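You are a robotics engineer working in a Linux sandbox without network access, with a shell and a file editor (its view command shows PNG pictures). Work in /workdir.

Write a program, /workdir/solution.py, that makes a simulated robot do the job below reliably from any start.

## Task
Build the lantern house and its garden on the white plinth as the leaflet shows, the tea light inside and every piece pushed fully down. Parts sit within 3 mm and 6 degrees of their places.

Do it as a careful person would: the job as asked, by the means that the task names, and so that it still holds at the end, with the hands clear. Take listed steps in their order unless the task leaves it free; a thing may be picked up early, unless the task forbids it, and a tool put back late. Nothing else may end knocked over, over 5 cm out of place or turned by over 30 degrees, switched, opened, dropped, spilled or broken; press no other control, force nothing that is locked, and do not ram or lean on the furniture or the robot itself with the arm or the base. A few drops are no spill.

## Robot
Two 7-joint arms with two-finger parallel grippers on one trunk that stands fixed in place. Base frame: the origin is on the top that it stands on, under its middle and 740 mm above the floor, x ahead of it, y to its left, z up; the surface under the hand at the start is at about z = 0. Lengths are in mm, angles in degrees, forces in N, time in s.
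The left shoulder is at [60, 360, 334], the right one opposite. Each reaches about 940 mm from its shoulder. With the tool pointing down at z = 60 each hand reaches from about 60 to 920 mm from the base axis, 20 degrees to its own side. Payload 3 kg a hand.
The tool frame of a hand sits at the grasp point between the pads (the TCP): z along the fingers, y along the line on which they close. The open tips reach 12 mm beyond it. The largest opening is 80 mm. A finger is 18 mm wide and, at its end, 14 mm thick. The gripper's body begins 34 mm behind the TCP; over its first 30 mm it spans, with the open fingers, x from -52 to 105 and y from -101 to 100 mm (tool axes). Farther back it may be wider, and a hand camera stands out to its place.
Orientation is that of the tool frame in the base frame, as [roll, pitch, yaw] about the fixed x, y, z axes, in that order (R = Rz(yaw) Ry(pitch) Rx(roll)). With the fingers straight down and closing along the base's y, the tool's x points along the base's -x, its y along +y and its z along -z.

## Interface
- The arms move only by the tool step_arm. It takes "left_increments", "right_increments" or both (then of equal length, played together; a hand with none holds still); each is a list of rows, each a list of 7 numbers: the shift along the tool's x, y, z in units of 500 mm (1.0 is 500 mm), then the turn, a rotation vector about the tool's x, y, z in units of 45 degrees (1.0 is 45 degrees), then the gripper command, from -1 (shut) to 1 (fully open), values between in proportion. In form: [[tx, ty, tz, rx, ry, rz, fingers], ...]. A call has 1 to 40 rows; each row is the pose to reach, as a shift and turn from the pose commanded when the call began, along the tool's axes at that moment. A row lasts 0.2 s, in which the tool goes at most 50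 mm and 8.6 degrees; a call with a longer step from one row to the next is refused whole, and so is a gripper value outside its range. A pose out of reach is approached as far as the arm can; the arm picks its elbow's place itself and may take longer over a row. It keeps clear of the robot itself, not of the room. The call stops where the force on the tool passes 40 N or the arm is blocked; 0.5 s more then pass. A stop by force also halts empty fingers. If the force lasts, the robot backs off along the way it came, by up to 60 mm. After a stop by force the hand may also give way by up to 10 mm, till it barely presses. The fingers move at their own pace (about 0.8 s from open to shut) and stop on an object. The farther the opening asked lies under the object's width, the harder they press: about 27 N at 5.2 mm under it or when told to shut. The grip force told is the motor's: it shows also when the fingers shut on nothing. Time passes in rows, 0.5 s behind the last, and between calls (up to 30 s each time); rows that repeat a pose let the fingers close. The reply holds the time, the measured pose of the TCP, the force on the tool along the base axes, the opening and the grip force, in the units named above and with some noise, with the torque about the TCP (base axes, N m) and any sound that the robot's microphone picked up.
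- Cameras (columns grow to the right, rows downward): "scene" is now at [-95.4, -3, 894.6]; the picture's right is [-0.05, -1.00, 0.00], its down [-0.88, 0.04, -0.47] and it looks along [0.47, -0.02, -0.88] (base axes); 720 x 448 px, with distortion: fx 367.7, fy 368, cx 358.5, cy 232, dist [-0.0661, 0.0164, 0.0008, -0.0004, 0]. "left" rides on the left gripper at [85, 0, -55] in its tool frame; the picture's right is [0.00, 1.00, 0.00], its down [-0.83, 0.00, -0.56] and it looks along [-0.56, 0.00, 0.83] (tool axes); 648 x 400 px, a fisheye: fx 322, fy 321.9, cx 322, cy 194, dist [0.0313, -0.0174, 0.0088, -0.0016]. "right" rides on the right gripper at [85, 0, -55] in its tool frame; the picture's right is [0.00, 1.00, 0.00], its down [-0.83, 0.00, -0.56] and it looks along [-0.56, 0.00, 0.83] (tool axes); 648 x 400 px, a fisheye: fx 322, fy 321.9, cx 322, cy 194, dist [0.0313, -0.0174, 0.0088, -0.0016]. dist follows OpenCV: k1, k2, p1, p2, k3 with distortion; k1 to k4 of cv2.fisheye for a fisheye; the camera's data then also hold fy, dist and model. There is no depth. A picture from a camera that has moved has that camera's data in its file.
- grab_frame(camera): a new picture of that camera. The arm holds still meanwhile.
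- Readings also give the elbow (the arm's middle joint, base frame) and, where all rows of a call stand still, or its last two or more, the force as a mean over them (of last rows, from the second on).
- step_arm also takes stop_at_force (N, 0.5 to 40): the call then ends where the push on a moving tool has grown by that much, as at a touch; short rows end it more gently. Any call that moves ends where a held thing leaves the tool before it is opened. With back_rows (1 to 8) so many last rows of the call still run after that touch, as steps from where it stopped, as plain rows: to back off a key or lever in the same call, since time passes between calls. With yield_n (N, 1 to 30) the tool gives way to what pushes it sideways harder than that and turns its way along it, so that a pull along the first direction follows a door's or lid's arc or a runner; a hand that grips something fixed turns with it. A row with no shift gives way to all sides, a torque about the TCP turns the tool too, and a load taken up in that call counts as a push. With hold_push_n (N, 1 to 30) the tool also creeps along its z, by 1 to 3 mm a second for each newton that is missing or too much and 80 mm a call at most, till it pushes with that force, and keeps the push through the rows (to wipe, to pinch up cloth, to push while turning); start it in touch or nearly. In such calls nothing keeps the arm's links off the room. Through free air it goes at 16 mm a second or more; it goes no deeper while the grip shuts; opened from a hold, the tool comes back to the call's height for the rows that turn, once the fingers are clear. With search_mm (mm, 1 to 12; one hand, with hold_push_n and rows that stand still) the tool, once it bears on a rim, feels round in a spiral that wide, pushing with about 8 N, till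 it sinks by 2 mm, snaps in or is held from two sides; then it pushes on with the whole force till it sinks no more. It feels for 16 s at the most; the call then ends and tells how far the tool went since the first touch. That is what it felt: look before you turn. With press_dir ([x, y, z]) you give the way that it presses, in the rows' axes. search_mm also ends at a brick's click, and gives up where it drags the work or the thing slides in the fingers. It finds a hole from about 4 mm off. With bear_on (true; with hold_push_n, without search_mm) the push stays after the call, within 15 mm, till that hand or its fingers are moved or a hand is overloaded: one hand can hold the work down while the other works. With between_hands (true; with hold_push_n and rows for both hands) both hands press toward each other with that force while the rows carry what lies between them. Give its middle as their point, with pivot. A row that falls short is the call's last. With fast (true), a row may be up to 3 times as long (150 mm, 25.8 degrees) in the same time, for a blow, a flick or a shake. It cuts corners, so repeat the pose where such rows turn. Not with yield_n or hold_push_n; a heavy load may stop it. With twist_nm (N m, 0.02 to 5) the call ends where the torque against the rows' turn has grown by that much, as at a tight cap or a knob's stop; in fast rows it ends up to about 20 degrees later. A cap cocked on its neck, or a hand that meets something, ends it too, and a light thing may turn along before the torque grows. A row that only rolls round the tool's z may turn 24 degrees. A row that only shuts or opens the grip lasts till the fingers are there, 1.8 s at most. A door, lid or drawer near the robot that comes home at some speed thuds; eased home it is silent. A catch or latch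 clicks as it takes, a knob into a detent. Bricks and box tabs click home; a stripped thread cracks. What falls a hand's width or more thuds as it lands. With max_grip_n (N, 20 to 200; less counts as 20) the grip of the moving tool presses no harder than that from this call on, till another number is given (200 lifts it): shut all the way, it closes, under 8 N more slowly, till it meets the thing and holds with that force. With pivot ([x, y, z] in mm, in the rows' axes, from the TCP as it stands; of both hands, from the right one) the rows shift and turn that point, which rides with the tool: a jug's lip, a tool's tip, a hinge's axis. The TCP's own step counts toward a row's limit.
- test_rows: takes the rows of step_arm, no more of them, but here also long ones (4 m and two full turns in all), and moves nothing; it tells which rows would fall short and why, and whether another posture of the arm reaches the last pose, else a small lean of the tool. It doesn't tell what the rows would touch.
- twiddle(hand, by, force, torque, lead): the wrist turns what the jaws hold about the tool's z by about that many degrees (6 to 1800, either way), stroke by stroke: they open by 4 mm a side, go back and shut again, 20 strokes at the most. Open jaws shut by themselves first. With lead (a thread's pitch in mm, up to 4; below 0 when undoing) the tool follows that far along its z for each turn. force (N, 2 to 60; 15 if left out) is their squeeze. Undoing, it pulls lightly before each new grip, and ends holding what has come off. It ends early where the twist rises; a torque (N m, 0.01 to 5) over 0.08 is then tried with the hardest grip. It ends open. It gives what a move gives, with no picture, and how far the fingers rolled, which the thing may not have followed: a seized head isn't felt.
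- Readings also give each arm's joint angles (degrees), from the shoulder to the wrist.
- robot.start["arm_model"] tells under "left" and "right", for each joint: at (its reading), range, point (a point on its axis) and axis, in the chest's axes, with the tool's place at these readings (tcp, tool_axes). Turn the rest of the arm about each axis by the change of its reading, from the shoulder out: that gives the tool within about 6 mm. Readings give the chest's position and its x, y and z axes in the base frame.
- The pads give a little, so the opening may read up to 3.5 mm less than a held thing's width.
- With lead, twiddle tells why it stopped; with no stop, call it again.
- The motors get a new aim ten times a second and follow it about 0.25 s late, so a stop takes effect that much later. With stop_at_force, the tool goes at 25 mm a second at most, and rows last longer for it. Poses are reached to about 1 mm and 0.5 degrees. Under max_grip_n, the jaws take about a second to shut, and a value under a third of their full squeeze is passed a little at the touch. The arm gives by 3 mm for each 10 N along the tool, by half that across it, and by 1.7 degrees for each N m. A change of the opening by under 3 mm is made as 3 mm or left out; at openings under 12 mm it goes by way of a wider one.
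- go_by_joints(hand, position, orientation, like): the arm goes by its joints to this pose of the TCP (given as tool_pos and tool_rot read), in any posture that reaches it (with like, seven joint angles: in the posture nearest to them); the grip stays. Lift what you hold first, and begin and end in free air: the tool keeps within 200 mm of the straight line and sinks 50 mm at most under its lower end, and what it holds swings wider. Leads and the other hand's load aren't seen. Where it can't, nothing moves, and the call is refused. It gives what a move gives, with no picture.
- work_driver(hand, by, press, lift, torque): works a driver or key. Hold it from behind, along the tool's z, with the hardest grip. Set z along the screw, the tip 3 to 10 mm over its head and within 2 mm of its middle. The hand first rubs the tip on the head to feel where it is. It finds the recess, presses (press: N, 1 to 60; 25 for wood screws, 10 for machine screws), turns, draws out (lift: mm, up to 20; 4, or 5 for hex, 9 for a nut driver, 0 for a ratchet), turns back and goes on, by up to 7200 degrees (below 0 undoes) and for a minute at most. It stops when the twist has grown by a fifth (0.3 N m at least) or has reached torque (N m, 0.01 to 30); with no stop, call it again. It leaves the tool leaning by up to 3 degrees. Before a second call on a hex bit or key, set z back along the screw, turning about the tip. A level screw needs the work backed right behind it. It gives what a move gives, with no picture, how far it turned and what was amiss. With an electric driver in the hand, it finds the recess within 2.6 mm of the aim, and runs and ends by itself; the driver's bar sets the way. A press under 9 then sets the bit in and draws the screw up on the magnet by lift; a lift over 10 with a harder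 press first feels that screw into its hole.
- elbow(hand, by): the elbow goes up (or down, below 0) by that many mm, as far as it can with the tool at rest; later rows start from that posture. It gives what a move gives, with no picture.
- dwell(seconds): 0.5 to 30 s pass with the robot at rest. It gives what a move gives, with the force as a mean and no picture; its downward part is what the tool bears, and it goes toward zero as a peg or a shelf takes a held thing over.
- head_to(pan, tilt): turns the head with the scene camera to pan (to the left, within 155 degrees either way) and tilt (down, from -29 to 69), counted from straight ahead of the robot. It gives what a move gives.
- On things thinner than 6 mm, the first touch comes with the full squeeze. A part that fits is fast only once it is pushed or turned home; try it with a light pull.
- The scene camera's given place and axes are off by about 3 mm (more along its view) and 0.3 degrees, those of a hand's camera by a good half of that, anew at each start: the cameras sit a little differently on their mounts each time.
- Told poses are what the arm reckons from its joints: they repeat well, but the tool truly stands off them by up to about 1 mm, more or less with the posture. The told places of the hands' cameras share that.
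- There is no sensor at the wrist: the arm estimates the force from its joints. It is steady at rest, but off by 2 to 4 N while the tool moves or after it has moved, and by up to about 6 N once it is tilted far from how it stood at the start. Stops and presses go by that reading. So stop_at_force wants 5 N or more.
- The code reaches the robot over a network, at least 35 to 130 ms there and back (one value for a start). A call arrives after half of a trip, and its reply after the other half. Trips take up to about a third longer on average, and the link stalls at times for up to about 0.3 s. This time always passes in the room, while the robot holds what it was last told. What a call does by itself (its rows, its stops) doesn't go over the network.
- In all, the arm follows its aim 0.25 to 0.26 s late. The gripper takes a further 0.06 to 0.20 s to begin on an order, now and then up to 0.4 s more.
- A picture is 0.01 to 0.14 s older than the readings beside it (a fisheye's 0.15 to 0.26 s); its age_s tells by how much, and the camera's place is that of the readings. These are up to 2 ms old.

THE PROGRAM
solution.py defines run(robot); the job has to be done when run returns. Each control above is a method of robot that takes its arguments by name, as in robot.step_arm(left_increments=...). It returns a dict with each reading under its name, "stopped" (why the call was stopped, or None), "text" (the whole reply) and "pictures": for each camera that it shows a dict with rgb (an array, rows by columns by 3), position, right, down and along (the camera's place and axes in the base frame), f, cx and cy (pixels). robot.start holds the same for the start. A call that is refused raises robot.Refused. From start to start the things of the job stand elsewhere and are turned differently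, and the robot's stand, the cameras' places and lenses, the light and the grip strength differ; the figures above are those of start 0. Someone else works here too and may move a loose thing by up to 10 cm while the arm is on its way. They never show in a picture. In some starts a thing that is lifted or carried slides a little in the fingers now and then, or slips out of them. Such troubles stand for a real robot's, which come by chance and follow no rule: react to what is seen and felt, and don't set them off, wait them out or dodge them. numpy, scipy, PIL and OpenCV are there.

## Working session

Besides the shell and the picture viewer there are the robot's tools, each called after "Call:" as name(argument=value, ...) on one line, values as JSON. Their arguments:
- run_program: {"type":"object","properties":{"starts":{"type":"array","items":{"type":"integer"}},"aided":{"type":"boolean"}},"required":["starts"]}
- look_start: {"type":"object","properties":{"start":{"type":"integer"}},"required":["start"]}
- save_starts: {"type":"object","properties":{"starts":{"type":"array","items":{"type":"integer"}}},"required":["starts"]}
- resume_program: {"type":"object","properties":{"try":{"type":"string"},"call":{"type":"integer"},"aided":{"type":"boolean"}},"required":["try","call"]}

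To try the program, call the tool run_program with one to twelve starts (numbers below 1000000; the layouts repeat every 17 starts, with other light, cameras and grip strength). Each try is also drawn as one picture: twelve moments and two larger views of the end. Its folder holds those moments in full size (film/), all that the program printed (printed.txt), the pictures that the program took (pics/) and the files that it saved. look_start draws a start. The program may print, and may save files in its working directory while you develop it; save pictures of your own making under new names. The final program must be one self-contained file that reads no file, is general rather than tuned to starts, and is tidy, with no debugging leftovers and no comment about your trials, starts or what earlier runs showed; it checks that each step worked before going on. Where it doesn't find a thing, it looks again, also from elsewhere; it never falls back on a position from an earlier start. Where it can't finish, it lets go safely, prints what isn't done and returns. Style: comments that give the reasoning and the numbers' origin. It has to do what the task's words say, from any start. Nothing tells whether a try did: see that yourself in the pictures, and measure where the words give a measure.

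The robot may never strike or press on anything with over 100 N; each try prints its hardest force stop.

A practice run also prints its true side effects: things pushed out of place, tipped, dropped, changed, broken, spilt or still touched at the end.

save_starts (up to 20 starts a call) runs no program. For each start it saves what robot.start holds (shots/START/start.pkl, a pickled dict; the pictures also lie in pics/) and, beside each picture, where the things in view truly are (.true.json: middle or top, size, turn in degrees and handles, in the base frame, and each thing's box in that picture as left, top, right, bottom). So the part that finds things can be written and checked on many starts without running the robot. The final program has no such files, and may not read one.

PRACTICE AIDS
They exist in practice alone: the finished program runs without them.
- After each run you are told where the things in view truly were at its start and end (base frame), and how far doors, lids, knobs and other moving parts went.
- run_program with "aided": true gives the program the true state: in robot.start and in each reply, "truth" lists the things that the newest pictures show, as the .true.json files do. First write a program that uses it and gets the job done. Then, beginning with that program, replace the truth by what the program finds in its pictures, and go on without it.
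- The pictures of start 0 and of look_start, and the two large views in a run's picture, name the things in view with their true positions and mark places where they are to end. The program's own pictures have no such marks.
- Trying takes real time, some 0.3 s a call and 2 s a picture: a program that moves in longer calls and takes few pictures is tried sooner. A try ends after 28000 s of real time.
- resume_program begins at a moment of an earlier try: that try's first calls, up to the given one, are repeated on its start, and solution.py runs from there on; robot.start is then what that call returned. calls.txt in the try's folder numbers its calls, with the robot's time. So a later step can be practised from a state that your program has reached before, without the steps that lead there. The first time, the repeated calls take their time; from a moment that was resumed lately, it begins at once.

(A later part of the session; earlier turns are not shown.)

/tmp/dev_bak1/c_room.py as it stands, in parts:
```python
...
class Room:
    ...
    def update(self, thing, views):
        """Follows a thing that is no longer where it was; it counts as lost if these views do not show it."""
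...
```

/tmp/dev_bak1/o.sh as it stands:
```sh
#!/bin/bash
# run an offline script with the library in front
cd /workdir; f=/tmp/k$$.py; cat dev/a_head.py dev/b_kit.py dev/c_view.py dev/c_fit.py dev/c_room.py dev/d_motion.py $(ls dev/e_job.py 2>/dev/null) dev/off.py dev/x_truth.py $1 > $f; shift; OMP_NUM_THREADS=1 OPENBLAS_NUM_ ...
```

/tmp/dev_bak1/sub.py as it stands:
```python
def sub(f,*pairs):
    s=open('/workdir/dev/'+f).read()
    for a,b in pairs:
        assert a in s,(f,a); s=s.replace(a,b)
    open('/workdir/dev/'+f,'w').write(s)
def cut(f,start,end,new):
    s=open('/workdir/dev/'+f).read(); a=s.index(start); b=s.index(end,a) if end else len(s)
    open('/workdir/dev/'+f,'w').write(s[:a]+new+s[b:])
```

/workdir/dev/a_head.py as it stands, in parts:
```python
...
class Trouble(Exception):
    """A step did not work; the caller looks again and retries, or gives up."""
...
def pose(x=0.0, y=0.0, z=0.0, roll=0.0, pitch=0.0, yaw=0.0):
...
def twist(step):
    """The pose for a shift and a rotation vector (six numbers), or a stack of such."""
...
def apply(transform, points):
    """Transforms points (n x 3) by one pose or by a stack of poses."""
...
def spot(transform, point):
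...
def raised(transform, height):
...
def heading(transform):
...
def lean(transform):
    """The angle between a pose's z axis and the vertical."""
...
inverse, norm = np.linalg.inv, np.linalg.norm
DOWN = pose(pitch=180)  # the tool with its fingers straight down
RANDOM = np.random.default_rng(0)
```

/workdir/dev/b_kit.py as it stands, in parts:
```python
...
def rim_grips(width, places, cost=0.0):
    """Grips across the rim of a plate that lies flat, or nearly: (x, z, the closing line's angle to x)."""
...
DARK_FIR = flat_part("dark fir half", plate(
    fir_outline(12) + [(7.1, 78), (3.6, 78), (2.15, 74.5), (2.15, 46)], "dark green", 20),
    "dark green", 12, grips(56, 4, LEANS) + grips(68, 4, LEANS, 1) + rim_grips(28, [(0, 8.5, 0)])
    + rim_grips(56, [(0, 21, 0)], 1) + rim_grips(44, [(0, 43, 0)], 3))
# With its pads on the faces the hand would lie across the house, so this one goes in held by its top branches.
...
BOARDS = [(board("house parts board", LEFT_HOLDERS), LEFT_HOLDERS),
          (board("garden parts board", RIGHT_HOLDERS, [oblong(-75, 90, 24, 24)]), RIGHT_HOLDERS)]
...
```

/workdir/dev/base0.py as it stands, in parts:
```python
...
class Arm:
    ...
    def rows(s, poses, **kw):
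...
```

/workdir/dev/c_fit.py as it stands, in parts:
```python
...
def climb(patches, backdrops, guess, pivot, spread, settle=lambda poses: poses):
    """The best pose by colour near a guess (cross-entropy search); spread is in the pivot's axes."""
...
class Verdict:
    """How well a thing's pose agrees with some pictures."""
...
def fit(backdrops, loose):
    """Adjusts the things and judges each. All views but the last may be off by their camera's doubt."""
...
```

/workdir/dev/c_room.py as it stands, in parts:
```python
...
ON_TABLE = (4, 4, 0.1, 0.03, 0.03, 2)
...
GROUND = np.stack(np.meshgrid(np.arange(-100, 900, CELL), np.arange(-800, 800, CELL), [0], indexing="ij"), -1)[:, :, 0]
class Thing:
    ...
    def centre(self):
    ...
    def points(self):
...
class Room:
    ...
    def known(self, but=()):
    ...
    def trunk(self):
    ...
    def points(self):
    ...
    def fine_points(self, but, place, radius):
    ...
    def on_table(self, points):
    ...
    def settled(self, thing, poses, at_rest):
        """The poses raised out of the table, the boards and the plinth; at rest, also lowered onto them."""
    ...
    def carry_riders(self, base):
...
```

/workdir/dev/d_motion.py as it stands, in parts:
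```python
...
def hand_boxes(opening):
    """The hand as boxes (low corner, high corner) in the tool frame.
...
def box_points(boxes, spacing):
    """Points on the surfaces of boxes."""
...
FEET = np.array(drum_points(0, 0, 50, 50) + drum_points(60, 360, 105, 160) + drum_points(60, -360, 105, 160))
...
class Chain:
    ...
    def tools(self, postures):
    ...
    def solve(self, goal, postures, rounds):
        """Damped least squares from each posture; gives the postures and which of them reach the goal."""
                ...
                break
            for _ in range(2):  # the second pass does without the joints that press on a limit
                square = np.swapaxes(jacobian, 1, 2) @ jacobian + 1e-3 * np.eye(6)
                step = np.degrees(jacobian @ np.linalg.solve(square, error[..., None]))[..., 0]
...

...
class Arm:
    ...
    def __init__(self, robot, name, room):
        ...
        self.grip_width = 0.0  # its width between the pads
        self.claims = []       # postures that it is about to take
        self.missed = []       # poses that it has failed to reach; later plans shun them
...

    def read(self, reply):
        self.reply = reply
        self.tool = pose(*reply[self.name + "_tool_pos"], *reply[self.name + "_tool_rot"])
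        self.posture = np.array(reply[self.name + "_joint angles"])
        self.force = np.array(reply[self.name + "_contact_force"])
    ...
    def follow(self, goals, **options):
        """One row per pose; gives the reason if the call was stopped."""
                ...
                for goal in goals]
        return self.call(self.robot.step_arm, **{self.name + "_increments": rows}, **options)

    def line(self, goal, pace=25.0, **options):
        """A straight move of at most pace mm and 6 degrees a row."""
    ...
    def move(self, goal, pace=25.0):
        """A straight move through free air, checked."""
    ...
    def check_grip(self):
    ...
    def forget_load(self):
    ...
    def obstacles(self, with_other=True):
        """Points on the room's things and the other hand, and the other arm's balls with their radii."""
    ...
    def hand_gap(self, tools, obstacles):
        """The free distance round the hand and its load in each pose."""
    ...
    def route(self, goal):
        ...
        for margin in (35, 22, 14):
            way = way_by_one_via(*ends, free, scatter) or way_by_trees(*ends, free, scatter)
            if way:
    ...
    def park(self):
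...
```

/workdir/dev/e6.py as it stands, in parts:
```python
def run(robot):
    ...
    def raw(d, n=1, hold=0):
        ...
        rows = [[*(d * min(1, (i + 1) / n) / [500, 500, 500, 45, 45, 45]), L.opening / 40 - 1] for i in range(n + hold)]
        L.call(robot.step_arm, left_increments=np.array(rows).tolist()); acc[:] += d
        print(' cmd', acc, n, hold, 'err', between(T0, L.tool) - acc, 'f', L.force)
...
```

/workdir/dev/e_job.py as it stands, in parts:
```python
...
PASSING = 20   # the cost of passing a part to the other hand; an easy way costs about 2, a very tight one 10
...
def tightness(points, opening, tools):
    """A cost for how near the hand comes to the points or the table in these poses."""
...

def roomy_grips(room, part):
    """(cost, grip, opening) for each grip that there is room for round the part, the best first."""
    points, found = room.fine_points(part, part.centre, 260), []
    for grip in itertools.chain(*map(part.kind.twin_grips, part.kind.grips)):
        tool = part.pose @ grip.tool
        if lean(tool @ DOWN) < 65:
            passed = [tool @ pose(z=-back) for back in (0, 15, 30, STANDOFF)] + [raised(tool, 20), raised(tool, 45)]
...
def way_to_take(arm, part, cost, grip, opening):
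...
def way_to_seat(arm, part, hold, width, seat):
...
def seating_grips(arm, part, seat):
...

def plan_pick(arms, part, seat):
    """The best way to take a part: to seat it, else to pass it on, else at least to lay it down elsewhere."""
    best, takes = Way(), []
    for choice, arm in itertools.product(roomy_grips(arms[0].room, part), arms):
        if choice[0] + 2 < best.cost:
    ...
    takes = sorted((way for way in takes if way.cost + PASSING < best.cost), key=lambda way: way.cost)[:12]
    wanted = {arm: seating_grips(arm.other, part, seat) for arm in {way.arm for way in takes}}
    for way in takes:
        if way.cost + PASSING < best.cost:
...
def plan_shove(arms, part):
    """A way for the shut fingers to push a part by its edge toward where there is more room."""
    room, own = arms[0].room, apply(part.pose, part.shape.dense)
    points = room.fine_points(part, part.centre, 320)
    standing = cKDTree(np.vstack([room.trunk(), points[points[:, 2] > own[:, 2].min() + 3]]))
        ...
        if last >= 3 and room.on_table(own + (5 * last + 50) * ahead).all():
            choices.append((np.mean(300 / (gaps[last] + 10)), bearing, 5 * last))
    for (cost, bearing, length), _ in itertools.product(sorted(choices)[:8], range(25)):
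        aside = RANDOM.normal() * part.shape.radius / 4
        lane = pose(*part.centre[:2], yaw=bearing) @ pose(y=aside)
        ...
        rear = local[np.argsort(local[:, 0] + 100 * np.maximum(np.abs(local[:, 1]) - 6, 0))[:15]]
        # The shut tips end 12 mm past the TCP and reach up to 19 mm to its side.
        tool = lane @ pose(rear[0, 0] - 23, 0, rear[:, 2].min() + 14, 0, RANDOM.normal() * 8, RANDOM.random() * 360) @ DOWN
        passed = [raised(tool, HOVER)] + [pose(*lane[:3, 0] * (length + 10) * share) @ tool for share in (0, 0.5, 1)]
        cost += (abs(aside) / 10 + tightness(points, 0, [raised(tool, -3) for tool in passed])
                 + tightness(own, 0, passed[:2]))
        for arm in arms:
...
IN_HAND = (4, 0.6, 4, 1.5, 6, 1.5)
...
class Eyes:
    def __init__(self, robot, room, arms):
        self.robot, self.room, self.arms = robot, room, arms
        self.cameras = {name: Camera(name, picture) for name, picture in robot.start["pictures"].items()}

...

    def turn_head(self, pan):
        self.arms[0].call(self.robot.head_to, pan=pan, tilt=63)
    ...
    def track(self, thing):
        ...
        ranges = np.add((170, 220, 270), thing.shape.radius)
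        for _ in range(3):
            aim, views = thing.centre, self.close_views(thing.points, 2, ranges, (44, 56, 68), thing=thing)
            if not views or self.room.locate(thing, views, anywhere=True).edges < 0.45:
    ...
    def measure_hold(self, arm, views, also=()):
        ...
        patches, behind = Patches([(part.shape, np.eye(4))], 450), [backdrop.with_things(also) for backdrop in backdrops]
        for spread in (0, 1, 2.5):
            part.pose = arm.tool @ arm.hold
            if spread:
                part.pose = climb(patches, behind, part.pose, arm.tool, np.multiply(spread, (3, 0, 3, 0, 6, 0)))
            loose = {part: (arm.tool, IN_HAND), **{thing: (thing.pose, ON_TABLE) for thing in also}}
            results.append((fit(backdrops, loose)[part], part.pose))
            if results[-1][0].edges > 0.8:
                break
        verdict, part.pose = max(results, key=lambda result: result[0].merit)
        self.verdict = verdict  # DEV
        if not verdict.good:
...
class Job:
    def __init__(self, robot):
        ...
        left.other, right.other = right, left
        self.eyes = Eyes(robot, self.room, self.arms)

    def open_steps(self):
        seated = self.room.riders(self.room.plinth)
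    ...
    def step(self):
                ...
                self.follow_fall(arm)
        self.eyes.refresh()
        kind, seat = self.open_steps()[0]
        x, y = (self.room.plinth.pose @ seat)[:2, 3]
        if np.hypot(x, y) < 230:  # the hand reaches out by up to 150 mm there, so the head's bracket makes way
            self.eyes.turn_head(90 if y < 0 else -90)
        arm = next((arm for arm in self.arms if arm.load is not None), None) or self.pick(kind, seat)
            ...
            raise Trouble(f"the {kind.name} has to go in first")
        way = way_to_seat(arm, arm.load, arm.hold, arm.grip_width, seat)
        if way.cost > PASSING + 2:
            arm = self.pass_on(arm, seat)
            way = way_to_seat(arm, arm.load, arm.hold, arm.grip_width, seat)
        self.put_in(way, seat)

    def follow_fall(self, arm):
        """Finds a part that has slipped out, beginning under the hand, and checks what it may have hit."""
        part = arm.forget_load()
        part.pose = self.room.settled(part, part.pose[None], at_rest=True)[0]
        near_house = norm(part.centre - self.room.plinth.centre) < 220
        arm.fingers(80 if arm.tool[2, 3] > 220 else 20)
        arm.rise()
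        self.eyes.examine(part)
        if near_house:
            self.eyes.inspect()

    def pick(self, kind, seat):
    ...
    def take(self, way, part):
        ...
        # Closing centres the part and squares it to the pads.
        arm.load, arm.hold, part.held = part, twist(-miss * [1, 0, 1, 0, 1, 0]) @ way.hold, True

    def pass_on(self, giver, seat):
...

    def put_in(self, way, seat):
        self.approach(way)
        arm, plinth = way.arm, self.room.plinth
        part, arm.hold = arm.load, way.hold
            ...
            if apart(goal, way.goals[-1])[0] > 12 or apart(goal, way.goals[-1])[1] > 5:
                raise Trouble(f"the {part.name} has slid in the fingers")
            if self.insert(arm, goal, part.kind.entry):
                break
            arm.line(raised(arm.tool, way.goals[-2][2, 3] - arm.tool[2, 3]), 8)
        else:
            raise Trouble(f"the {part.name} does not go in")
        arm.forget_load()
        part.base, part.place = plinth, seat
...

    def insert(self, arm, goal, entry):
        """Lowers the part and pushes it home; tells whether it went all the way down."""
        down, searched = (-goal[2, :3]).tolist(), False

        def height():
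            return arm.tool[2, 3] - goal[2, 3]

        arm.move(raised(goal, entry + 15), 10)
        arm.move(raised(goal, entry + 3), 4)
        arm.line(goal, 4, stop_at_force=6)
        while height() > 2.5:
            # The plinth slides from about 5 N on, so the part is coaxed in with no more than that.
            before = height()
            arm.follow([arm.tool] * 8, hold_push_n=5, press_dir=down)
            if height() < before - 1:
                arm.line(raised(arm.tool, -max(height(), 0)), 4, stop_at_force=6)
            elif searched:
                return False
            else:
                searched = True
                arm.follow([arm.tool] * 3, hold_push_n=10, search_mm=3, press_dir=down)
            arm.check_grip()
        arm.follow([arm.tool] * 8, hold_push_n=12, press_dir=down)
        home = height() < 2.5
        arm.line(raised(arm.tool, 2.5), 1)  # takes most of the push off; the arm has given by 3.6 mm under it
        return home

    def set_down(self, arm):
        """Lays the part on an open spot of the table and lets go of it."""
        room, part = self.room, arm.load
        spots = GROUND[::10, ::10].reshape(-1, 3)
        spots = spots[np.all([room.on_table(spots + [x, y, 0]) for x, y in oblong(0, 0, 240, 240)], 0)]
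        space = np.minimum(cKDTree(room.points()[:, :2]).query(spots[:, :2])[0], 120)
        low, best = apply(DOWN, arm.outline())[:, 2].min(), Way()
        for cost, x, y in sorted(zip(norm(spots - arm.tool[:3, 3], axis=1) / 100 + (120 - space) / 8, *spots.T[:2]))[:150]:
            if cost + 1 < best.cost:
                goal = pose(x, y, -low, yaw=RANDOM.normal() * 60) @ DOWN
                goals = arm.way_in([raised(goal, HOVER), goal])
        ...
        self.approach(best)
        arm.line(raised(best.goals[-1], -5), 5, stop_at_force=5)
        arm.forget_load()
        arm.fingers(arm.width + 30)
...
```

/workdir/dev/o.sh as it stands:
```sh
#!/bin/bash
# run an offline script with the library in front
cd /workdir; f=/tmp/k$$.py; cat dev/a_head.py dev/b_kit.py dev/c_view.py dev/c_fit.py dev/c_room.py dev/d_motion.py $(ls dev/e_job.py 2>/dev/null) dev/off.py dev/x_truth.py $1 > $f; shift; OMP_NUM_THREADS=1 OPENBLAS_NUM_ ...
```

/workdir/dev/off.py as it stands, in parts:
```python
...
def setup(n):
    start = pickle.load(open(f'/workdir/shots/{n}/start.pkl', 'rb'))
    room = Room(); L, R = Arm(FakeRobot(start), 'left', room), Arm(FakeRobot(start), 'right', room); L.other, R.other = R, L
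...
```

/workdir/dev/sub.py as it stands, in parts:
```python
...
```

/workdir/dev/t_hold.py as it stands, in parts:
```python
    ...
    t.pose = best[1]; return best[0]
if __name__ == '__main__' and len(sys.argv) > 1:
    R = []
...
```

```bash
cd /workdir; for r in 31 33 27 30; do echo "--- $r"; grep -v "^      #\|pass inf\|stopped in row" runs/024_start$r/log.txt | sed -n '/lay badly/,$p' | grep "^  plan\|take\|Trying\|set down\|shove\|^  locate [dp]" | sed 's/TRUE d.*\] tilt/tilt/; s/locate [a-z ]* \[[0-9, ]*\] //; s/\[s.*e\(0\...\)\]/e\1/; s/Trying again, as the/T:/' | cut -c1-75 | awk '/plan/{printf "%s%s",last,$0;next} /True|False/{last=$0;next} /T:/{print " " substr($0,1,25);next} {printf "%s",$0}' | tail -12 | cut -c1-200; done
```

```text
--- 31
 T: dark fir half lay badl
  True e0.90 [366.9  37.7  20.7] yaw 75 lean 107 tilt 107 [6.4] 0.2s  plan 52.5 ('right', 4, 24, 120, 2) 1.5s  #418 take w 3.5 e0.57  #425 set down at [379.7  79.2 108.7] None T: dark fir half lay bad
  True e0.93 [374.9  77.8  20.7] yaw -152 lean 107 tilt 107 [6.8] 0.1s  plan 52.6 ('left', 4, 24, 90, 3) 1.5s  #443 take w 3.5 e0.80  #451 set down at [420.1  80.   97.8] None T: dark fir half lay bad
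  True e0.84 [422.3  73.9  21. ] yaw 115 lean 107 tilt 107 [5.7] 0.1s  plan 52.5 ('right', 4, 24, 120, 3) 1.7s  #473 take w 3.5 e0.52  #480 set down at [419.9  80.4  94.4] None T: dark fir half lay ba
  True e0.89 [438.   56.9   1.3] yaw -100 lean 90 tilt 90 [7.] 0.1s  plan 53.6 ('left', 56, 76, 90, 2) 0.7s  #504 take w 53.9 e0.79  #512 set down at [580.6 240.2  67.2] None T: dark fir half lay badl
  True e0.90 [567.9 243.6   1.6] yaw -99 lean 89 tilt 90 [6.6] 0.1s  plan 55.7 ('left', 44, 64, 90, 4) 0.8s  #538 take w 63.8 e0.85 T: fingers missed the dar
  True e0.85 [631.  289.4   1.3] yaw -105 lean 90 tilt 90 [6.6] 0.1s  plan inf None 0.2s  #562 shove inf None 0.9s T:re was no room to grip 
  True e0.85 [631.2 289.5   1.3] yaw -105 lean 90 tilt 90 [6.5] 0.1s  plan inf None 0.2s  #571 shove inf None 0.9s T:re was no room to grip 
  True e0.85 [631.3 289.6   1.2] yaw -105 lean 90 tilt 90 [6.6] 0.1s  plan inf None 0.2s  #580 shove inf None 0.8s T:re was no room to grip 
  True e0.86 [631.2 289.7   1.4] yaw -105 lean 90 tilt 90 [6.6] 0.1s  plan inf None 0.2s  #589 shove inf None 0.8s T:re was no room to grip 
  True e0.86 [631.3 289.3   1.3] yaw -105 lean 90 tilt 90 [6.5] 0.1s  plan inf None 0.2s  #598 shove inf None 0.7s T:re was no room to grip 
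  True e0.87 [631.2 289.6   1.3] yaw -105 lean 90 tilt 90 [6.7] 0.1s  plan inf None 0.2s  #607 shove inf None 0.8s
--- 33
 T: dark fir half lay badl
  True e0.84 [441.3 123.2  21.2] yaw 114 lean 107 tilt 107 [5.5] 0.2s  plan 52.6 ('right', 4, 24, 120, 2) 1.5s  #393 take w 3.8 e0.87  #401 set down at [459.8 -79.4 100.9] None T: dark fir half lay ba
  True e0.91 [460.6 -77.9  21.4] yaw 41 lean 107 tilt 107 [6.6] 0.2s  plan 52.5 ('left', 4, 24, 120, 2) 1.7s  #420 take w 3.6 e0.52  #427 set down at [460.1 -79.7 108.3] None T: dark fir half lay badl
  True e0.83 [456.  -87.5  21.2] yaw -116 lean 107 tilt 107 [6.1] 0.2s  plan 52.5 ('left', 4, 24, 120, 3) 1.9s  #447 take w 3.8 e0.72  #454 set down at [459.9 -80.   93.2] None T: dark fir half lay ba
  True e0.89 [472.7 -91.9  21.3] yaw 138 lean 107 tilt 107 [6.2] 0.1s  plan 52.4 ('right', 4, 24, 120, 3) 1.3s  #472 take w 3.4 e0.86  #481 set down at [ 619.8 -360.4  108.6] None T: dark fir half lay
  True e0.81 [ 627.3 -363.7   21.4] yaw 154 lean 107 tilt 107 [5.6] 0.1s  plan 53.0 ('right', 4, 24, 90, 2) 1.4s  #499 take w 3.6 e0.89  #505 set down at [ 619.2 -360.   107.2] None T: dark fir half l
  True e0.92 [ 604.7 -345.6   21. ] yaw -46 lean 107 tilt 107 [6.7] 0.1s  plan 52.4 ('right', 4, 24, 120, 2) 0.9s  #523 take w 3.8 e0.71  #530 set down at [ 619.9 -360.    93.9] None T: dark fir half 
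  True e0.90 [ 629.5 -373.4   21.5] yaw -55 lean 107 tilt 107 [6.4] 0.1s  plan 52.6 ('right', 4, 24, 90, 2) 1.0s  #547 take w 3.6 e0.92  #553 set down at [ 619.8 -400.4  107.9] None T: dark fir half l
  True e0.90 [ 613.3 -383.9   20.9] yaw -72 lean 107 tilt 107 [6.4] 0.2s  plan 52.2 ('right', 4, 24, 120, 2) 1.3s  #570 take w 3.8 e0.89  #578 set down at [ 620.  -360.6   93.9] None T: dark fir half 
  True e0.90 [ 602.9 -355.7   20.6] yaw 165 lean 107 tilt 107 [6.5] 0.1s  plan 52.9 ('right', 4, 24, 120, 3) 1.4s  #597 take w 3.8 e0.65  #604 set down at [ 620.  -360.2   93.4] None T: dark fir half 
  True e0.86 [ 589.5 -349.9    1.4] yaw 37 lean 90 tilt 90 [6.1] 0.2s  plan inf None 0.1s  #620 shove inf None 0.9s T:re was no room to grip 
  True e0.85 [ 589.5 -350.3    1.7] yaw 37 lean 90 tilt 90 [6.1] 0.1s  plan inf None 0.1s  #630 shove inf None 1.2s
--- 27
 T: picket fence lay badly
  True e0.89 [ 558.1 -599.4   21.5] yaw -2 lean 0 tilt 0 dyaw -0.5 [5.9] 0.  plan 50.6 ('right', 4, 24, 0, 2) 3.4s  #518 take w 3.4 e0.95  #525 set down at [ 579.5 -600.2   92.8] None T: picket fence 
  True e0.89 [ 579.7 -599.5   21.7] yaw -19 lean 0 tilt 0 dyaw -0.1 [5.8] 0  plan 50.7 ('right', 4, 24, 0, 2) 3.0s  #542 take w 3.4 e0.93  #548 set down at [ 580.  -600.3   91.9] None T: picket fence 
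  True e0.91 [ 582.  -599.5   21.5] yaw -154 lean 0 tilt 0 dyaw 0.2 [6.1] 0  plan 50.4 ('right', 4, 24, 0, 2) 3.0s  #565 take w 3.4 e0.95  #572 set down at [ 580.3 -600.5   93. ] None T: picket fence 
  True e0.90 [ 580.9 -601.1   21.4] yaw 64 lean 0 tilt 0 dyaw -0.1 [5.9] 0.  plan 50.2 ('right', 4, 24, 0, 2) 3.4s  #589 take w 3.4 e0.94  #595 set down at [ 580.3 -599.5   93.2] None T: picket fence 
  True e0.88 [ 580.9 -599.3   21.4] yaw -28 lean 0 tilt 0 dyaw -0.2 [5.8] 0  plan 50.6 ('right', 4, 24, 0, 2) 3.7s  #612 take w 3.4 e0.93  #618 set down at [ 579.8 -600.5   92.2] None T: picket fence 
  True e0.89 [ 582.  -600.2   21.4] yaw 151 lean 0 tilt 0 dyaw -0.1 [5.8] 0  plan 50.6 ('right', 4, 24, 0, 2) 3.4s  #635 take w 3.4 e0.94  #641 set down at [ 579.6 -599.2   92.7] None T: picket fence 
  True e0.86 [ 581.4 -597.8   21.1] yaw 57 lean 0 tilt 0 dyaw 0.1 [5.7] 0.1  plan 50.3 ('right', 4, 24, 0, 2) 3.0s  #658 take w 3.4 e0.94  #665 set down at [ 579.8 -599.9   92.7] None T: picket fence 
  True e0.86 [ 597.2 -612.8    2.2] yaw 54 lean 90 tilt 90 [6.7] 0.1s  plan 52.4 ('right', 58, 78, 90, 2) 0.7s  #682 take w 56.8 e0.88  #688 set down at [ 579.5 -599.9   67.9] None T: picket fence lay
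  True e0.89 [ 581.5 -606.4    2.4] yaw 5 lean 89 tilt 90 [6.7] 0.1s  plan 51.9 ('right', 58, 78, 90, 2) 0.7s  #705 take w 56.8 e0.91  #711 set down at [ 580.1 -599.9   67. ] None T: picket fence lay 
  True e0.93 [ 582.4 -598.6    2.1] yaw -86 lean 90 tilt 90 [6.8] 0.1s  plan 52.4 ('right', 58, 78, 90, 2) 0.6s  #728 take w 56.8 e0.93  #735 set down at [ 579.5 -599.9   67.3] None T: picket fence la
  True e0.92 [ 580.2 -599.6    2.1] yaw -51 lean 90 tilt 90 [6.7] 0.2s  plan 52.1 ('right', 58, 78, 90, 2) 0.8s  #752 take w 56.8 e0.87  #759 set down at [ 579.6 -600.    67.8] None
--- 30
  True e0.88 [ 558.1 -383.5    1.4] yaw 36 lean 90 tilt 90 [6.9] 0.1s  plan 27.3 ('right', 56, 76, 90, 5) 0.7s  #497 take w 54.5 e0.80  #511 take w 31.0 e0.80  True e0.92 [ 0.5 -0.9  0.  -0.   0.  -0.
  True e0.91 [ 533.7 -419.9   21.9] yaw 70 lean 0 tilt 0 dyaw 0.1 [5.6] 0.1  plan 50.6 ('right', 4, 24, 0, 2) 3.6s  #613 take w 3.3 e0.96  #620 set down at [ 540.5 -439.8   93.7] None T: picket fence 
  True e0.92 [ 541.3 -439.7   21.6] yaw -77 lean 0 tilt 0 dyaw -0.4 [6.] 0.  plan 50.3 ('right', 4, 24, 0, 2) 3.7s  #637 take w 3.3 e0.94  #644 set down at [ 540.3 -400.1   92.8] None T: picket fence 
  True e0.89 [ 542.7 -400.5   21.9] yaw -15 lean 0 tilt 0 dyaw 0.3 [5.6] 0.  plan 50.5 ('right', 4, 24, 0, 2) 3.3s  #662 take w 3.3 e0.94  #669 set down at [ 539.8 -400.6   93. ] None T: picket fence 
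  True e0.83 [ 561.3 -405.1    2.8] yaw 78 lean 90 tilt 90 [6.8] 0.1s  plan 52.0 ('right', 58, 78, 90, 2) 0.8s  #686 take w 56.8 e0.81  #693 set down at [ 539.8 -440.5   66.9] None T: picket fence lay
  True e0.86 [ 539.8 -440.     2.6] yaw 88 lean 90 tilt 90 [6.7] 0.1s  plan 52.3 ('right', 58, 78, 90, 2) 0.8s  #710 take w 56.8 e0.82  #717 set down at [ 539.9 -399.8   67. ] None T: picket fence lay
  True e0.92 [ 539.5 -401.     2.4] yaw 130 lean 90 tilt 90 [6.9] 0.1s  plan 52.5 ('right', 58, 78, 90, 2) 0.9s  #734 take w 56.8 e0.80  #741 set down at [ 539.6 -440.1   68.1] None T: picket fence la
  True e0.86 [ 539.3 -440.9    2.3] yaw 110 lean 90 tilt 90 [6.6] 0.1s  plan 52.3 ('right', 58, 78, 90, 2) 0.8s  #758 take w 56.8 e0.82  #765 set down at [ 539.4 -400.3   68. ] None T: picket fence la
  True e0.90 [ 538.2 -402.2    2.3] yaw 127 lean 90 tilt 90 [6.9] 0.1s  plan 52.7 ('right', 58, 78, 90, 2) 0.8s  #782 take w 56.8 e0.79  #789 set down at [ 540.3 -440.2   68. ] None T: picket fence la
  True e0.88 [ 540.2 -441.1    2.8] yaw 121 lean 90 tilt 90 [6.9] 0.1s  plan 52.3 ('right', 58, 78, 90, 2) 0.9s  #806 take w 56.8 e0.82  #813 set down at [ 540.1 -439.5   67.5] None T: picket fence la
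  True e0.88 [ 539.4 -440.6    2.6] yaw 131 lean 90 tilt 90 [6.7] 0.1s  plan 52.2 ('right', 58, 78, 90, 2) 0.8s  #830 take w 56.8 e0.82  #837 set down at [ 540.  -360.2   67.5] None T: picket fence la
  True e0.89 [ 540.4 -360.9    2.5] yaw 134 lean 90 tilt 90 [6.9] 0.1s  plan 52.4 ('right', 58, 78, 90, 2) 0.9s  #856 take w 56.8 e0.81  #863 set down at [ 539.5 -360.3   67.8] None
```

```bash
cd /workdir; PYTHONPATH=dev python3 - <<'E'
from sub import *
sub('b_kit.py', (" + rim_grips(44, [(0, 43, 0)], 3)", ""))
E
ls runs/024_start{31,33,26}/s0[67]*.pkl | tr '\n' ' '; cat > /tmp/t.py <<'E'
for run,n in (('024_start31',598),('024_start33',620),('024_start26',723)):
    job=loads(run,n); room=job.room
    if n==723: job,_=loadv(run,max(int(f[-8:-4]) for f in glob.glob(f'runs/{run}/v*.pkl')))
    t=[p for p in room.parts if p.kind is DARK_FIR and p.base is None][0]
    print(run,room.wall,t.centre,lean(t.pose),[(round(c,1),g.width,o) for c,g,o in roomy_grips(room,t)])
    for ch in roomy_grips(room,t)[:3]:
        for arm in job.arms:
            w=way_to_take(arm,t,*ch); print('  ',arm.name,w.cost,[g[:3,3] for g in w.goals[:1]],arm.hand_gap(np.array(w.goals),arm.obstacles()))
    own=apply(t.pose,t.shape.dense); points=room.fine_points(t,t.centre,320)
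    standing = cKDTree(np.vstack([room.trunk(), points[points[:, 2] > own[:, 2].min() + 3]])); o=[]
    for bearing in np.arange(0, 360, 20):
        ahead = pose(yaw=bearing)[:3, 0]
        gaps = standing.query(own + np.arange(0, 61, 5)[:, None, None] * ahead)[0]
        touching = (gaps < 3).sum(1)
        last = np.argmax(np.r_[touching > 1.3 * touching[0] + 3, True]) - 1
        o.append(f'{bearing}:{last}{"" if room.on_table(own + (5 * last + 50) * ahead).all() else "x"}')
    print(' '.join(o))
E
dev/o.sh /tmp/t.py
```

```text
runs/024_start26/s0600.pkl runs/024_start26/s0609.pkl runs/024_start26/s0638.pkl runs/024_start26/s0674.pkl runs/024_start26/s0723.pkl runs/024_start33/s0604.pkl runs/024_start33/s0620.pkl 024_start31 700 [631.29 289.34   1.28] 89.81424210712942 [(np.float64(2.2), 28, 48), (np.float64(2.2), 28, 48), (np.float64(3.2), 56, 76), (np.float64(3.2), 56, 76)]
   left inf [array([661.45, 281.31,  66.68])] [-75.63 -75.43]
   right inf [array([661.45, 281.31,  66.68])] [-75.63 -75.43]
   left inf [array([661.45, 281.31,  66.68])] [-38.08 -37.89]
   right inf [array([661.45, 281.31,  66.68])] [-38.08 -37.89]
   left inf [array([649.39, 284.57,  66.72])] [-63.57 -63.37]
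   right inf [array([649.39, 284.57,  66.72])] [-63.57 -63.37]
0:12x 20:12x 40:12x 60:12x 80:12 100:12 120:12 140:12 160:12 180:12 200:12 220:12 240:12 260:12 280:12 300:12x 320:12x 340:12x
024_start33 744 [ 589.49 -349.92    1.36] 89.90147471850946 []
0:12 20:12 40:12 60:12 80:12 100:12 120:12 140:9 160:7 180:7 200:6 220:8 240:12 260:12 280:12 300:12 320:12 340:12
024_start26 744 [376.26 106.95  19.46] 89.87976863048712 []
0:0 20:0 40:0 60:0 80:0 100:0 120:1 140:12 160:7 180:5 200:4 220:4 240:5 260:8 280:12 300:12 320:12 340:0ls: cannot access 'runs/024_start31/s0[67]*.pkl': No such file or directory
```

```bash
cd /workdir; PYTHONPATH=dev python3 - <<'E'
from sub import *
sub('e_job.py',
('''def roomy_grips(room, part):
    """(cost, grip, opening) for each grip that there is room for round the part, the best first."""
    points, found = room.fine_points(part, part.centre, 260), []
    for grip in itertools.chain(*map(part.kind.twin_grips, part.kind.grips)):
        tool = part.pose @ grip.tool
''', '''def roomy_grips(room, part, place):
    """(cost, grip, opening) for each grip that there is room for round the part in this place, the best first."""
    points, found = room.fine_points(part, spot(place, part.shape.centre), 260), []
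    for grip in itertools.chain(*map(part.kind.twin_grips, part.kind.grips)):
        tool = place @ grip.tool
'''), ("roomy_grips(arms[0].room, part), arms", "roomy_grips(arms[0].room, part, part.pose), arms"),
('''    room, own = arms[0].room, apply(part.pose, part.shape.dense)
''', '''    room = arms[0].room
    place = room.settled(part, np.array([part.pose]), at_rest=False)[0]
    own = apply(place, part.shape.dense)
'''),
('''            choices.append((np.mean(300 / (gaps[last] + 10)), bearing, 5 * last))
    for (cost, bearing, length), _ in itertools.product(sorted(choices)[:8], range(25)):
''', '''            then = roomy_grips(room, part, pose(*5 * last * ahead) @ place)
            choices.append((np.mean(300 / (gaps[last] + 10)) + 12 / (1 + len(then)), bearing, 5 * last))
    for (cost, bearing, length), _ in itertools.product(sorted(choices), range(40)):
'''),
('''        # The shut tips end 12 mm past the TCP and reach up to 19 mm to its side.
        tool = lane @ pose(rear[0, 0] - 23, 0, rear[:, 2].min() + 14, 0, RANDOM.normal() * 8, RANDOM.random() * 360) @ DOWN
''', '''        # The shut tips start 5 mm behind the part and 2 mm above its underside.
        tool = pose(pitch=RANDOM.normal() * 20, yaw=RANDOM.random() * 360) @ DOWN
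        tips = apply(tool, box_points(hand_boxes(0)[:2], 300))
        tips = tips[np.argsort(tips[:, 2])[:8]]
        tool = lane @ pose(rear[0, 0] - 5 - tips[:, 0].max(), -tips[:4, 1].mean(), rear[:, 2].min() + 2 - tips[0, 2]) @ tool
'''),
('''(abs(aside) / 10 + tightness(points, 0, [raised(tool, -3) for tool in passed])
                 + tightness(own, 0, passed[:2]))''', '''(abs(aside) / 10 + lean(tool @ DOWN) / 20 + tightness(own, 0, passed[:2])
                 + tightness(points, 0, [raised(tool, -2) for tool in passed]))'''),
('''    wanted = {arm: seating_grips(arm.other, part, seat) for arm in {way.arm for way in takes}}
''', '''    wanted = {arm: seating_grips(arm.other, part, seat) for arm in arms if takes}
    if takes and best.cost == np.inf and not any(wanted.values()):
        raise Trouble(f"there was no room to set the {part.name} in")
'''),
('''        for spread in (0, 1, 2.5):
            part.pose = arm.tool @ arm.hold
            if spread:
                part.pose = climb(patches, behind, part.pose, arm.tool, np.multiply(spread, (3, 0, 3, 0, 6, 0)))
            loose = {part: (arm.tool, IN_HAND), **{thing: (thing.pose, ON_TABLE) for thing in also}}
            results.append((fit(backdrops, loose)[part], part.pose))
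            if results[-1][0].edges > 0.8:
                break
        verdict, part.pose = max(results, key=lambda result: result[0].merit)
''', '''
        def consider(guess):
            part.pose = guess
            loose = {part: (arm.tool, IN_HAND), **{thing: (thing.pose, ON_TABLE) for thing in also}}
            results.append((fit(backdrops, loose)[part], part.pose))
            results.sort(key=lambda result: -result[0].merit)

        consider(arm.tool @ arm.hold)
        for spread in (1, 2.5, 4):
            if results[0][0].edges < 0.8:
                consider(climb(patches, behind, arm.tool @ arm.hold, arm.tool, np.multiply(spread, (3, 0, 3, 0, 6, 0))))
        for _ in range(6):  # the two edges of a rim can be mistaken for each other, so the fit starts again near by
            if results[0][0].edges < 0.8:
                consider(arm.tool @ twist(0.4 * RANDOM.normal(size=6) * IN_HAND) @ inverse(arm.tool) @ results[0][1])
        verdict, part.pose = results[0]
'''),
('''        way = way_to_seat(arm, arm.load, arm.hold, arm.grip_width, seat)
        if way.cost > PASSING + 2:
            arm = self.pass_on(arm, seat)
            way = way_to_seat(arm, arm.load, arm.hold, arm.grip_width, seat)
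        self.put_in(way, seat)
''', '''        while arm.load is not None:
            arm.tries += 1
            if arm.tries > 4:
                self.set_down(arm)
                raise Trouble(f"the {kind.name} needs a new grip")
            way = way_to_seat(arm, arm.load, arm.hold, arm.grip_width, seat)
            if way.cost > PASSING + 2:
                arm = self.pass_on(arm, seat)
                way = way_to_seat(arm, arm.load, arm.hold, arm.grip_width, seat)
            self.put_in(way, seat)
'''),
('''        arm.load, arm.hold, part.held = part, twist(-miss * [1, 0, 1, 0, 1, 0]) @ way.hold, True
''', '''        arm.load, arm.hold, arm.tries = part, twist(-miss * [1, 0, 1, 0, 1, 0]) @ way.hold, 0
        part.held = True
'''),
('''    def put_in(self, way, seat):
''', '''    def put_in(self, way, seat):
        """Seats the held part and checks it. If it has slid too far for this way, it stays in the hand."""
'''),
('''                raise Trouble(f"the {part.name} has slid in the fingers")
            if self.insert(arm, goal, part.kind.entry):
                break
            arm.line(raised(arm.tool, way.goals[-2][2, 3] - arm.tool[2, 3]), 8)
        else:
            raise Trouble(f"the {part.name} does not go in")
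''', '''                print('  slid')  # DEV
                return arm.other.park()
            if self.insert(arm, goal, part.kind.entry):
                break
            arm.line(raised(arm.tool, way.goals[-2][2, 3] - arm.tool[2, 3]), 4)
        else:
            self.knocked = True
            raise Trouble(f"the {part.name} does not go in")
'''), ("        for _ in range(3):\n            views = self.eyes.look(*cameras)", "        for _ in range(2):\n            views = self.eyes.look(*cameras)"),
('''        self.eyes = Eyes(robot, self.room, self.arms)
''', '''        self.eyes = Eyes(robot, self.room, self.arms)
        self.knocked = False  # whether what stands on the plinth may have been knocked since it was checked
'''),
('''        self.eyes.refresh()
        kind, seat''', '''        self.eyes.refresh()
        if self.knocked:
            self.knocked = False
            self.eyes.inspect()
        kind, seat'''),
('''        """Finds a part that has slipped out, beginning under the hand, and checks what it may have hit."""''', '''        """Finds a part that has slipped out, beginning under the hand."""'''),
("        near_house = norm(", "        self.knocked |= norm("),
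('''        self.eyes.examine(part)
        if near_house:
            self.eyes.inspect()
''', '''        self.eyes.examine(part)
'''),
('''        arm.line(raised(best.goals[-1], -5), 5, stop_at_force=5)
''', '''        arm.line(raised(best.goals[-1], 1), 2, stop_at_force=5)
'''))
cut('e_job.py', "    def insert(self", "    def set_down", '''    def insert(self, arm, goal, entry):
        """Lowers the part and pushes it home; tells whether it went all the way down."""
        down, across = (-goal[2, :3]).tolist(), (goal @ arm.hold)[:3, 1]
        # A search spiral finds a fixed slot. A loose one is dragged along by it, and is tried for from either side.
        asides = [0, 1.5, -1.5]

        def height():
            return arm.tool[2, 3] - goal[2, 3]

        def lift_to(aside):
            arm.line(raised(arm.tool, 4), 2)
            arm.line(raised(pose(*aside * across) @ goal, height()), 2)

        arm.move(raised(goal, entry + 15), 10)
        arm.move(raised(goal, entry + 3), 4)
        arm.line(goal, 4, stop_at_force=6)
        while height() > 2.5:
            # The plinth slides from about 5 N on, so the part is coaxed in with no more than that.
            before = height()
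            arm.follow([arm.tool] * 8, hold_push_n=5, press_dir=down)
            if height() < before - 1:
                arm.line(raised(arm.tool, -max(height(), 0)), 4, stop_at_force=6)
            elif not asides:
                lift_to(0)
                return False
            elif aside := asides.pop(0):
                lift_to(aside)
                arm.line(raised(arm.tool, -height()), 4, stop_at_force=6)
            else:
                arm.follow([arm.tool] * 3, hold_push_n=10, search_mm=3, press_dir=down)
            arm.check_grip()
        arm.follow([arm.tool] * 8, hold_push_n=12, press_dir=down)
        home = height() < 2.5
        arm.line(raised(arm.tool, 2.5), 1)  # takes most of the push off; the arm has given by 3.6 mm under it
        return home

''')
sub('d_motion.py', ("        self.claims = []       #", "        self.tries = 0         # to seat it with this grip\n        self.claims = []       #"))
E
cat > /tmp/t.py <<'E'
for run,n in (('024_start31',598),('024_start33',620),('024_start26',723)):
    job=loads(run,n); room=job.room
    if n==723: job,_=loadv(run,max(int(f[-8:-4]) for f in glob.glob(f'runs/{run}/v*.pkl')))
    t=[p for p in room.parts if p.kind is DARK_FIR and p.base is None][0]
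    for i in range(2):
        t0=time.time(); w=plan_shove(job.arms,t); print(run,t.centre,w.cost,w.arm and (w.arm.name,w.goals[-3][:3,3],w.goals[-1][:3,3],round(lean(w.goals[-1]@DOWN))),round(time.time()-t0,1))
E
dev/o.sh /tmp/t.py; python3 --version
```

```text
024_start31 [631.29 289.34   1.28] 12.092713716626317 ('left', array([635.19, 249.65,  15.76]), array([608.14, 314.21,  15.76]), 11) 5.8
024_start31 [631.29 289.34   1.28] 9.640905967472918 ('left', array([626.05, 331.63,  15.75]), array([631.99, 261.88,  15.75]), 11) 1.8
024_start33 [ 589.49 -349.92    1.36] 10.496050848065668 ('right', array([ 544.85, -340.84,   15.26]), array([ 614.8 , -343.44,   15.26]), 8) 3.6
024_start33 [ 589.49 -349.92    1.36] 10.777390688789724 ('right', array([ 547.1 , -303.21,   15.73]), array([ 593.86, -355.3 ,   15.73]), 12) 3.6
024_start26 [376.26 106.95  19.46] 14.576196715047102 ('left', array([339.41, 152.8 ,  35.41]), array([390.  , 104.43,  35.41]), 32) 5.1
024_start26 [376.26 106.95  19.46] inf None 4.2
Python 3.13.15
```

```bash
cd /workdir; sed -i 's/itertools.product(sorted(choices), range(40))/itertools.product(sorted(choices), range(80))/' dev/e_job.py; cat > dev/t_sim.py <<'E'
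# planning-only simulation: the robot teleports, vision is perfect
import json, types
class Tele:
    class Refused(Exception): pass
    def __init__(s, start): s.start = start; s.r = {k: v for k, v in start.items() if k != 'pictures'}; s.expect = 0; s.deg = 0
    def put(s, a, q):
        T = a.chain.tools(q)[0]; s.r = dict(s.r, stopped=None); s.deg += np.abs(q - a.posture).max() * (a.load is not None)
        s.r.update({a.name + '_tool_pos': T[:3, 3], a.name + '_tool_rot': Rotation.from_matrix(T[:3, :3]).as_euler('xyz', degrees=True), a.name + '_joint angles': q}); return s.r
    def go_by_joints(s, hand, position, orientation, like): return s.put(s.arms[hand], np.array(like))
    def head_to(s, **k): return dict(s.r, stopped=None)
    def step_arm(s, **k):
        a = s.arms['left' if 'left_increments' in k else 'right']; rows = k[a.name + '_increments']; q = a.posture[None]
        for r in rows[::-4][::-1]: q = a.chain.solve(a.tool @ twist(np.array(r[:6]) * [500, 500, 500, 45, 45, 45]), q, 10)[0]
        s.put(a, q[0]); o = (rows[-1][6] + 1) * 40; s.r[a.name + '_width'] = o if o > 0 else a.width if a.load is not None else s.expect; return s.r
def layout(n, rnd=None):
    start = pickle.load(open(f'/workdir/shots/{n}/start.pkl', 'rb')); R = Tele(start); job = Job(R); R.arms = {a.name: a for a in job.arms}; room = job.room
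    truth = []
    for f in glob.glob(f'/workdir/shots/{n}/pics/*.true.json'):
        d = json.load(open(f)); d = d if isinstance(d, list) else d.get('things', d.get('truth'))
        truth += [t for t in d if not any(norm(np.subtract(t['centre'], u['centre'])) < 2 for u in truth)]
    for f in glob.glob(f'/workdir/runs/015_start{n}/*.pkl'):
        truth += [t for t in pickle.load(open(f, 'rb'))['truth'] if not any(norm(np.subtract(t['centre'], u['centre'])) < 4 for u in truth)]
    T = true_poses(truth)
    for t in room.bases + room.parts[-4:]:
        c = [x for x in T if x[0] is t.kind]
        if c:
            t.pose = c[0][1]
            if c[0][2] > 45: t.pose = room.settled(t, (pose(*c[0][3], yaw=heading(t.pose)) @ pose(roll=90) @ pose(yaw=90) @ pose(*-t.shape.centre))[None], True)[0]
    for b, (_, H) in zip(room.boards, BOARDS):
        if b.pose is None: print('no board', n); return None
        room.carry_riders(b)
    for t in room.parts[-4:]:
        if t.pose is None: t.pose = pose(200, 120, 0); print('missing', t.name, n)
    room.floor, room.wall = 0, room.leaflet.centre[0] + 130
    room.table &= (GROUND[..., 0] < room.wall) & (GROUND[..., 0] > -60) & (np.abs(GROUND[..., 1]) < 740)
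    if rnd is not None:
        P = room.plinth; tree = cKDTree(np.vstack([t.points for t in room.known([P])] + [FEET])); first = P.pose
        for _ in range(500):
            P.pose = pose(rnd.uniform(225, 350), first[1, 3] + rnd.uniform(-60, 60), 0, yaw=rnd.uniform(0, 360))
            if tree.query(P.points)[0].min() > 15: break
    for a in job.arms: a.read(R.put(a, a.parked))
    return job
good = Verdict(1, 1, 1, 1)
Eyes.look = lambda s, *names: [types.SimpleNamespace(eye=(s.arms[n == 'right'].tool @ s.arms[n == 'right'].mount)[:3, 3]) for n in names]
Eyes.measure_hold = Eyes.survey = lambda *a: None
Room.sits = lambda s, part, views: s.carry_riders(part.base) or True
Room.remeasure = Room.stays = lambda *a, **k: True
Room.locate = judge = lambda *a, **k: good
LOG = []
def wrap(cls, name, g):
    f = getattr(cls, name) if cls else globals()[name]
    def w(*a, **k): return g(f, *a, **k)
    setattr(cls, name, w) if cls else globals().__setitem__(name, w)
def _(f, s, way, part): s.robot.expect = way.width - .5; return f(s, way, part)
wrap(Job, 'take', _)
def _(f, arms, part, seat): w = f(arms, part, seat); LOG.append(f'{part.name[:4]}{w.arm.name[0].upper() if w.arm else ""}{w.cost:.0f}'); return w
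wrap(None, 'plan_pick', _)
def _(f, s, arm, points, ranges, *a, **k):
    r = f(s, arm, points, ranges, *a, **k)
    if not r and arm.other.load is not None: LOG.append('BLIND')
    return r
wrap(Eyes, 'aim', _)
for nm in ('pass_on', 'set_down', 'shove'): wrap(Job, nm, lambda f, *a, nm=nm: LOG.append(nm.upper()) or f(*a))
wrap(None, 'way_by_trees', lambda f, *a: LOG.append('~') or f(*a))
wrap(Eyes, 'turn_head', lambda f, s, pan: pan and LOG.append('H') or f(s, pan))
def simulate(job, tries=3):
    LOG.clear()
    while job.open_steps():
        kind, seat = job.open_steps()[0]
        for i in range(tries):
            try: job.step(); break
            except Trouble as e: LOG.append(f'<{e}>')
        else:
            LOG.append('FAIL')
            for a in job.arms:
                if a.load is not None: a.forget_load()
                a.read(job.robot.put(a, a.parked))
            t = min([p for p in job.room.parts if p.kind is kind and p.base is not job.room.plinth], key=lambda p: p.base is not None)
            t.base, t.place = job.room.plinth, seat; job.room.carry_riders(t.base)
    return ' '.join(x for x in LOG if not re.fullmatch(r'.{4}[LR]\d', x))
if __name__ == '__main__' and len(sys.argv) > 1:
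    for n in eval(sys.argv[1]):
        job = layout(n % 17, np.random.default_rng(n) if n >= 17 else None)
        if job is None: continue
        t0 = time.time(); P = job.room.plinth.pose; s = simulate(job)
        print(n, P[:2, 3].round(), round(heading(P)), f'{time.time() - t0:.0f}s', s, flush=True)
E
(timeout 560 dev/o.sh dev/t_sim.py '[4,10,14,15]' & timeout 560 dev/o.sh dev/t_sim.py '[16,13,6,9]'; wait) 2>&1 | cut -c1-400
```

```text
Traceback (most recent call last):
  File "/tmp/k6155.py", line 2315, in <module>
    t0 = time.time(); P = job.room.plinth.pose; s = simulate(job)
                                                    ~~~~~~~~^^^^^
  File "/tmp/k6155.py", line 2301, in simulate
    try: job.step(); break
         ~~~~~~~~^^
  File "/tmp/k6155.py", line 1835, in step
    arm = next((arm for arm in self.arms if arm.load is not None), None) or self.pick(kind, seat)
                                                                            ~~~~~~~~~^^^^^^^^^^^^
  File "/tmp/k6155.py", line 1877, in pick
    verdict = judge(part, self.room.backdrops(last, [part]))
                          ~~~~~~~~~~~~~~~~~~~^^^^^^^^^^^^^^
  File "/tmp/k6155.py", line 831, in backdrops
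    return [Drawing(view, self, self.known(without)) for view in views]
            ~~~~~~~^^^^^^^^^^^^^^^^^^^^^^^^^^^^^^^^^
  File "/tmp/k6155.py", line 474, in __init__
    rays = view.camera.rays @ view.pose[:3, :3].T.astype(np.float32)
           ^^^^^^^^^^^
AttributeError: 'types.SimpleNamespace' object has no attribute 'camera'
Traceback (most recent call last):
  File "/tmp/k6152.py", line 2315, in <module>
    t0 = time.time(); P = job.room.plinth.pose; s = simulate(job)
                                                    ~~~~~~~~^^^^^
  File "/tmp/k6152.py", line 2301, in simulate
    try: job.step(); break
         ~~~~~~~~^^
  File "/tmp/k6152.py", line 1835, in step
    arm = next((arm for arm in self.arms if arm.load is not None), None) or self.pick(kind, seat)
                                                                            ~~~~~~~~~^^^^^^^^^^^^
  File "/tmp/k6152.py", line 1877, in pick
    verdict = judge(part, self.room.backdrops(last, [part]))
                          ~~~~~~~~~~~~~~~~~~~^^^^^^^^^^^^^^
  File "/tmp/k6152.py", line 831, in backdrops
    return [Drawing(view, self, self.known(without)) for view in views]
            ~~~~~~~^^^^^^^^^^^^^^^^^^^^^^^^^^^^^^^^^
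  File "/tmp/k6152.py", line 474, in __init__
    rays = view.camera.rays @ view.pose[:3, :3].T.astype(np.float32)
           ^^^^^^^^^^^
AttributeError: 'types.SimpleNamespace' object has no attribute 'camera'
```

```bash
cd /workdir; sed -i 's/^Room.remeasure = Room.stays = /Room.backdrops = Room.remeasure = Room.stays = /' dev/t_sim.py; (timeout 560 dev/o.sh dev/t_sim.py '[4,10,14,15]' & timeout 560 dev/o.sh dev/t_sim.py '[16,13,6,9]'; wait) 2>&1 | cut -c1-400 | tail -12
```

```text
16 [263.  27.] 15 97s H chimR13 H darkR14 ~ H paleR14 ~ ~ pickR11 pickR11 snowR22 PASS_ON
4 [247. -53.] 179 151s H ~ chimR24 PASS_ON H darkL16 ~ ~ H <there was no room to set the pale fir half in> H <there was no room to set the pale fir half in> H <there was no room to set the pale fir half in> FAIL H pickR14 ~ ~ pickR11 ~ H ~
no board 13
6 [287.  27.] -167 173s tea L22 ~ H darkR10 ~ ~ ~ H paleR13 PASS_ON SET_DOWN <the pale fir half lay badly in the fingers> H pickR11 pickR11 ~ H ~
10 [ 234. -104.] -86 196s ~ chimR29 PASS_ON paleR11 ~ ~ ~ <there was no room to set the picket fence in> <there was no room to set the picket fence in> <there was no room to set the picket fence in> FAIL H <there was no room to set the picket fence in> H <there was no room to set the picket fence in> H <there was no room to set the picket fence in> FAIL
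9 [279. 101.] -145 189s tea L10 ~ ~ ~ sideL15 H ~ ~ H <there was no room to set the picket fence in> <there was no room to set the picket fence in> <there was no room to set the picket fence in> FAIL pickR13 ~ H snowL20 PASS_ON ~
```

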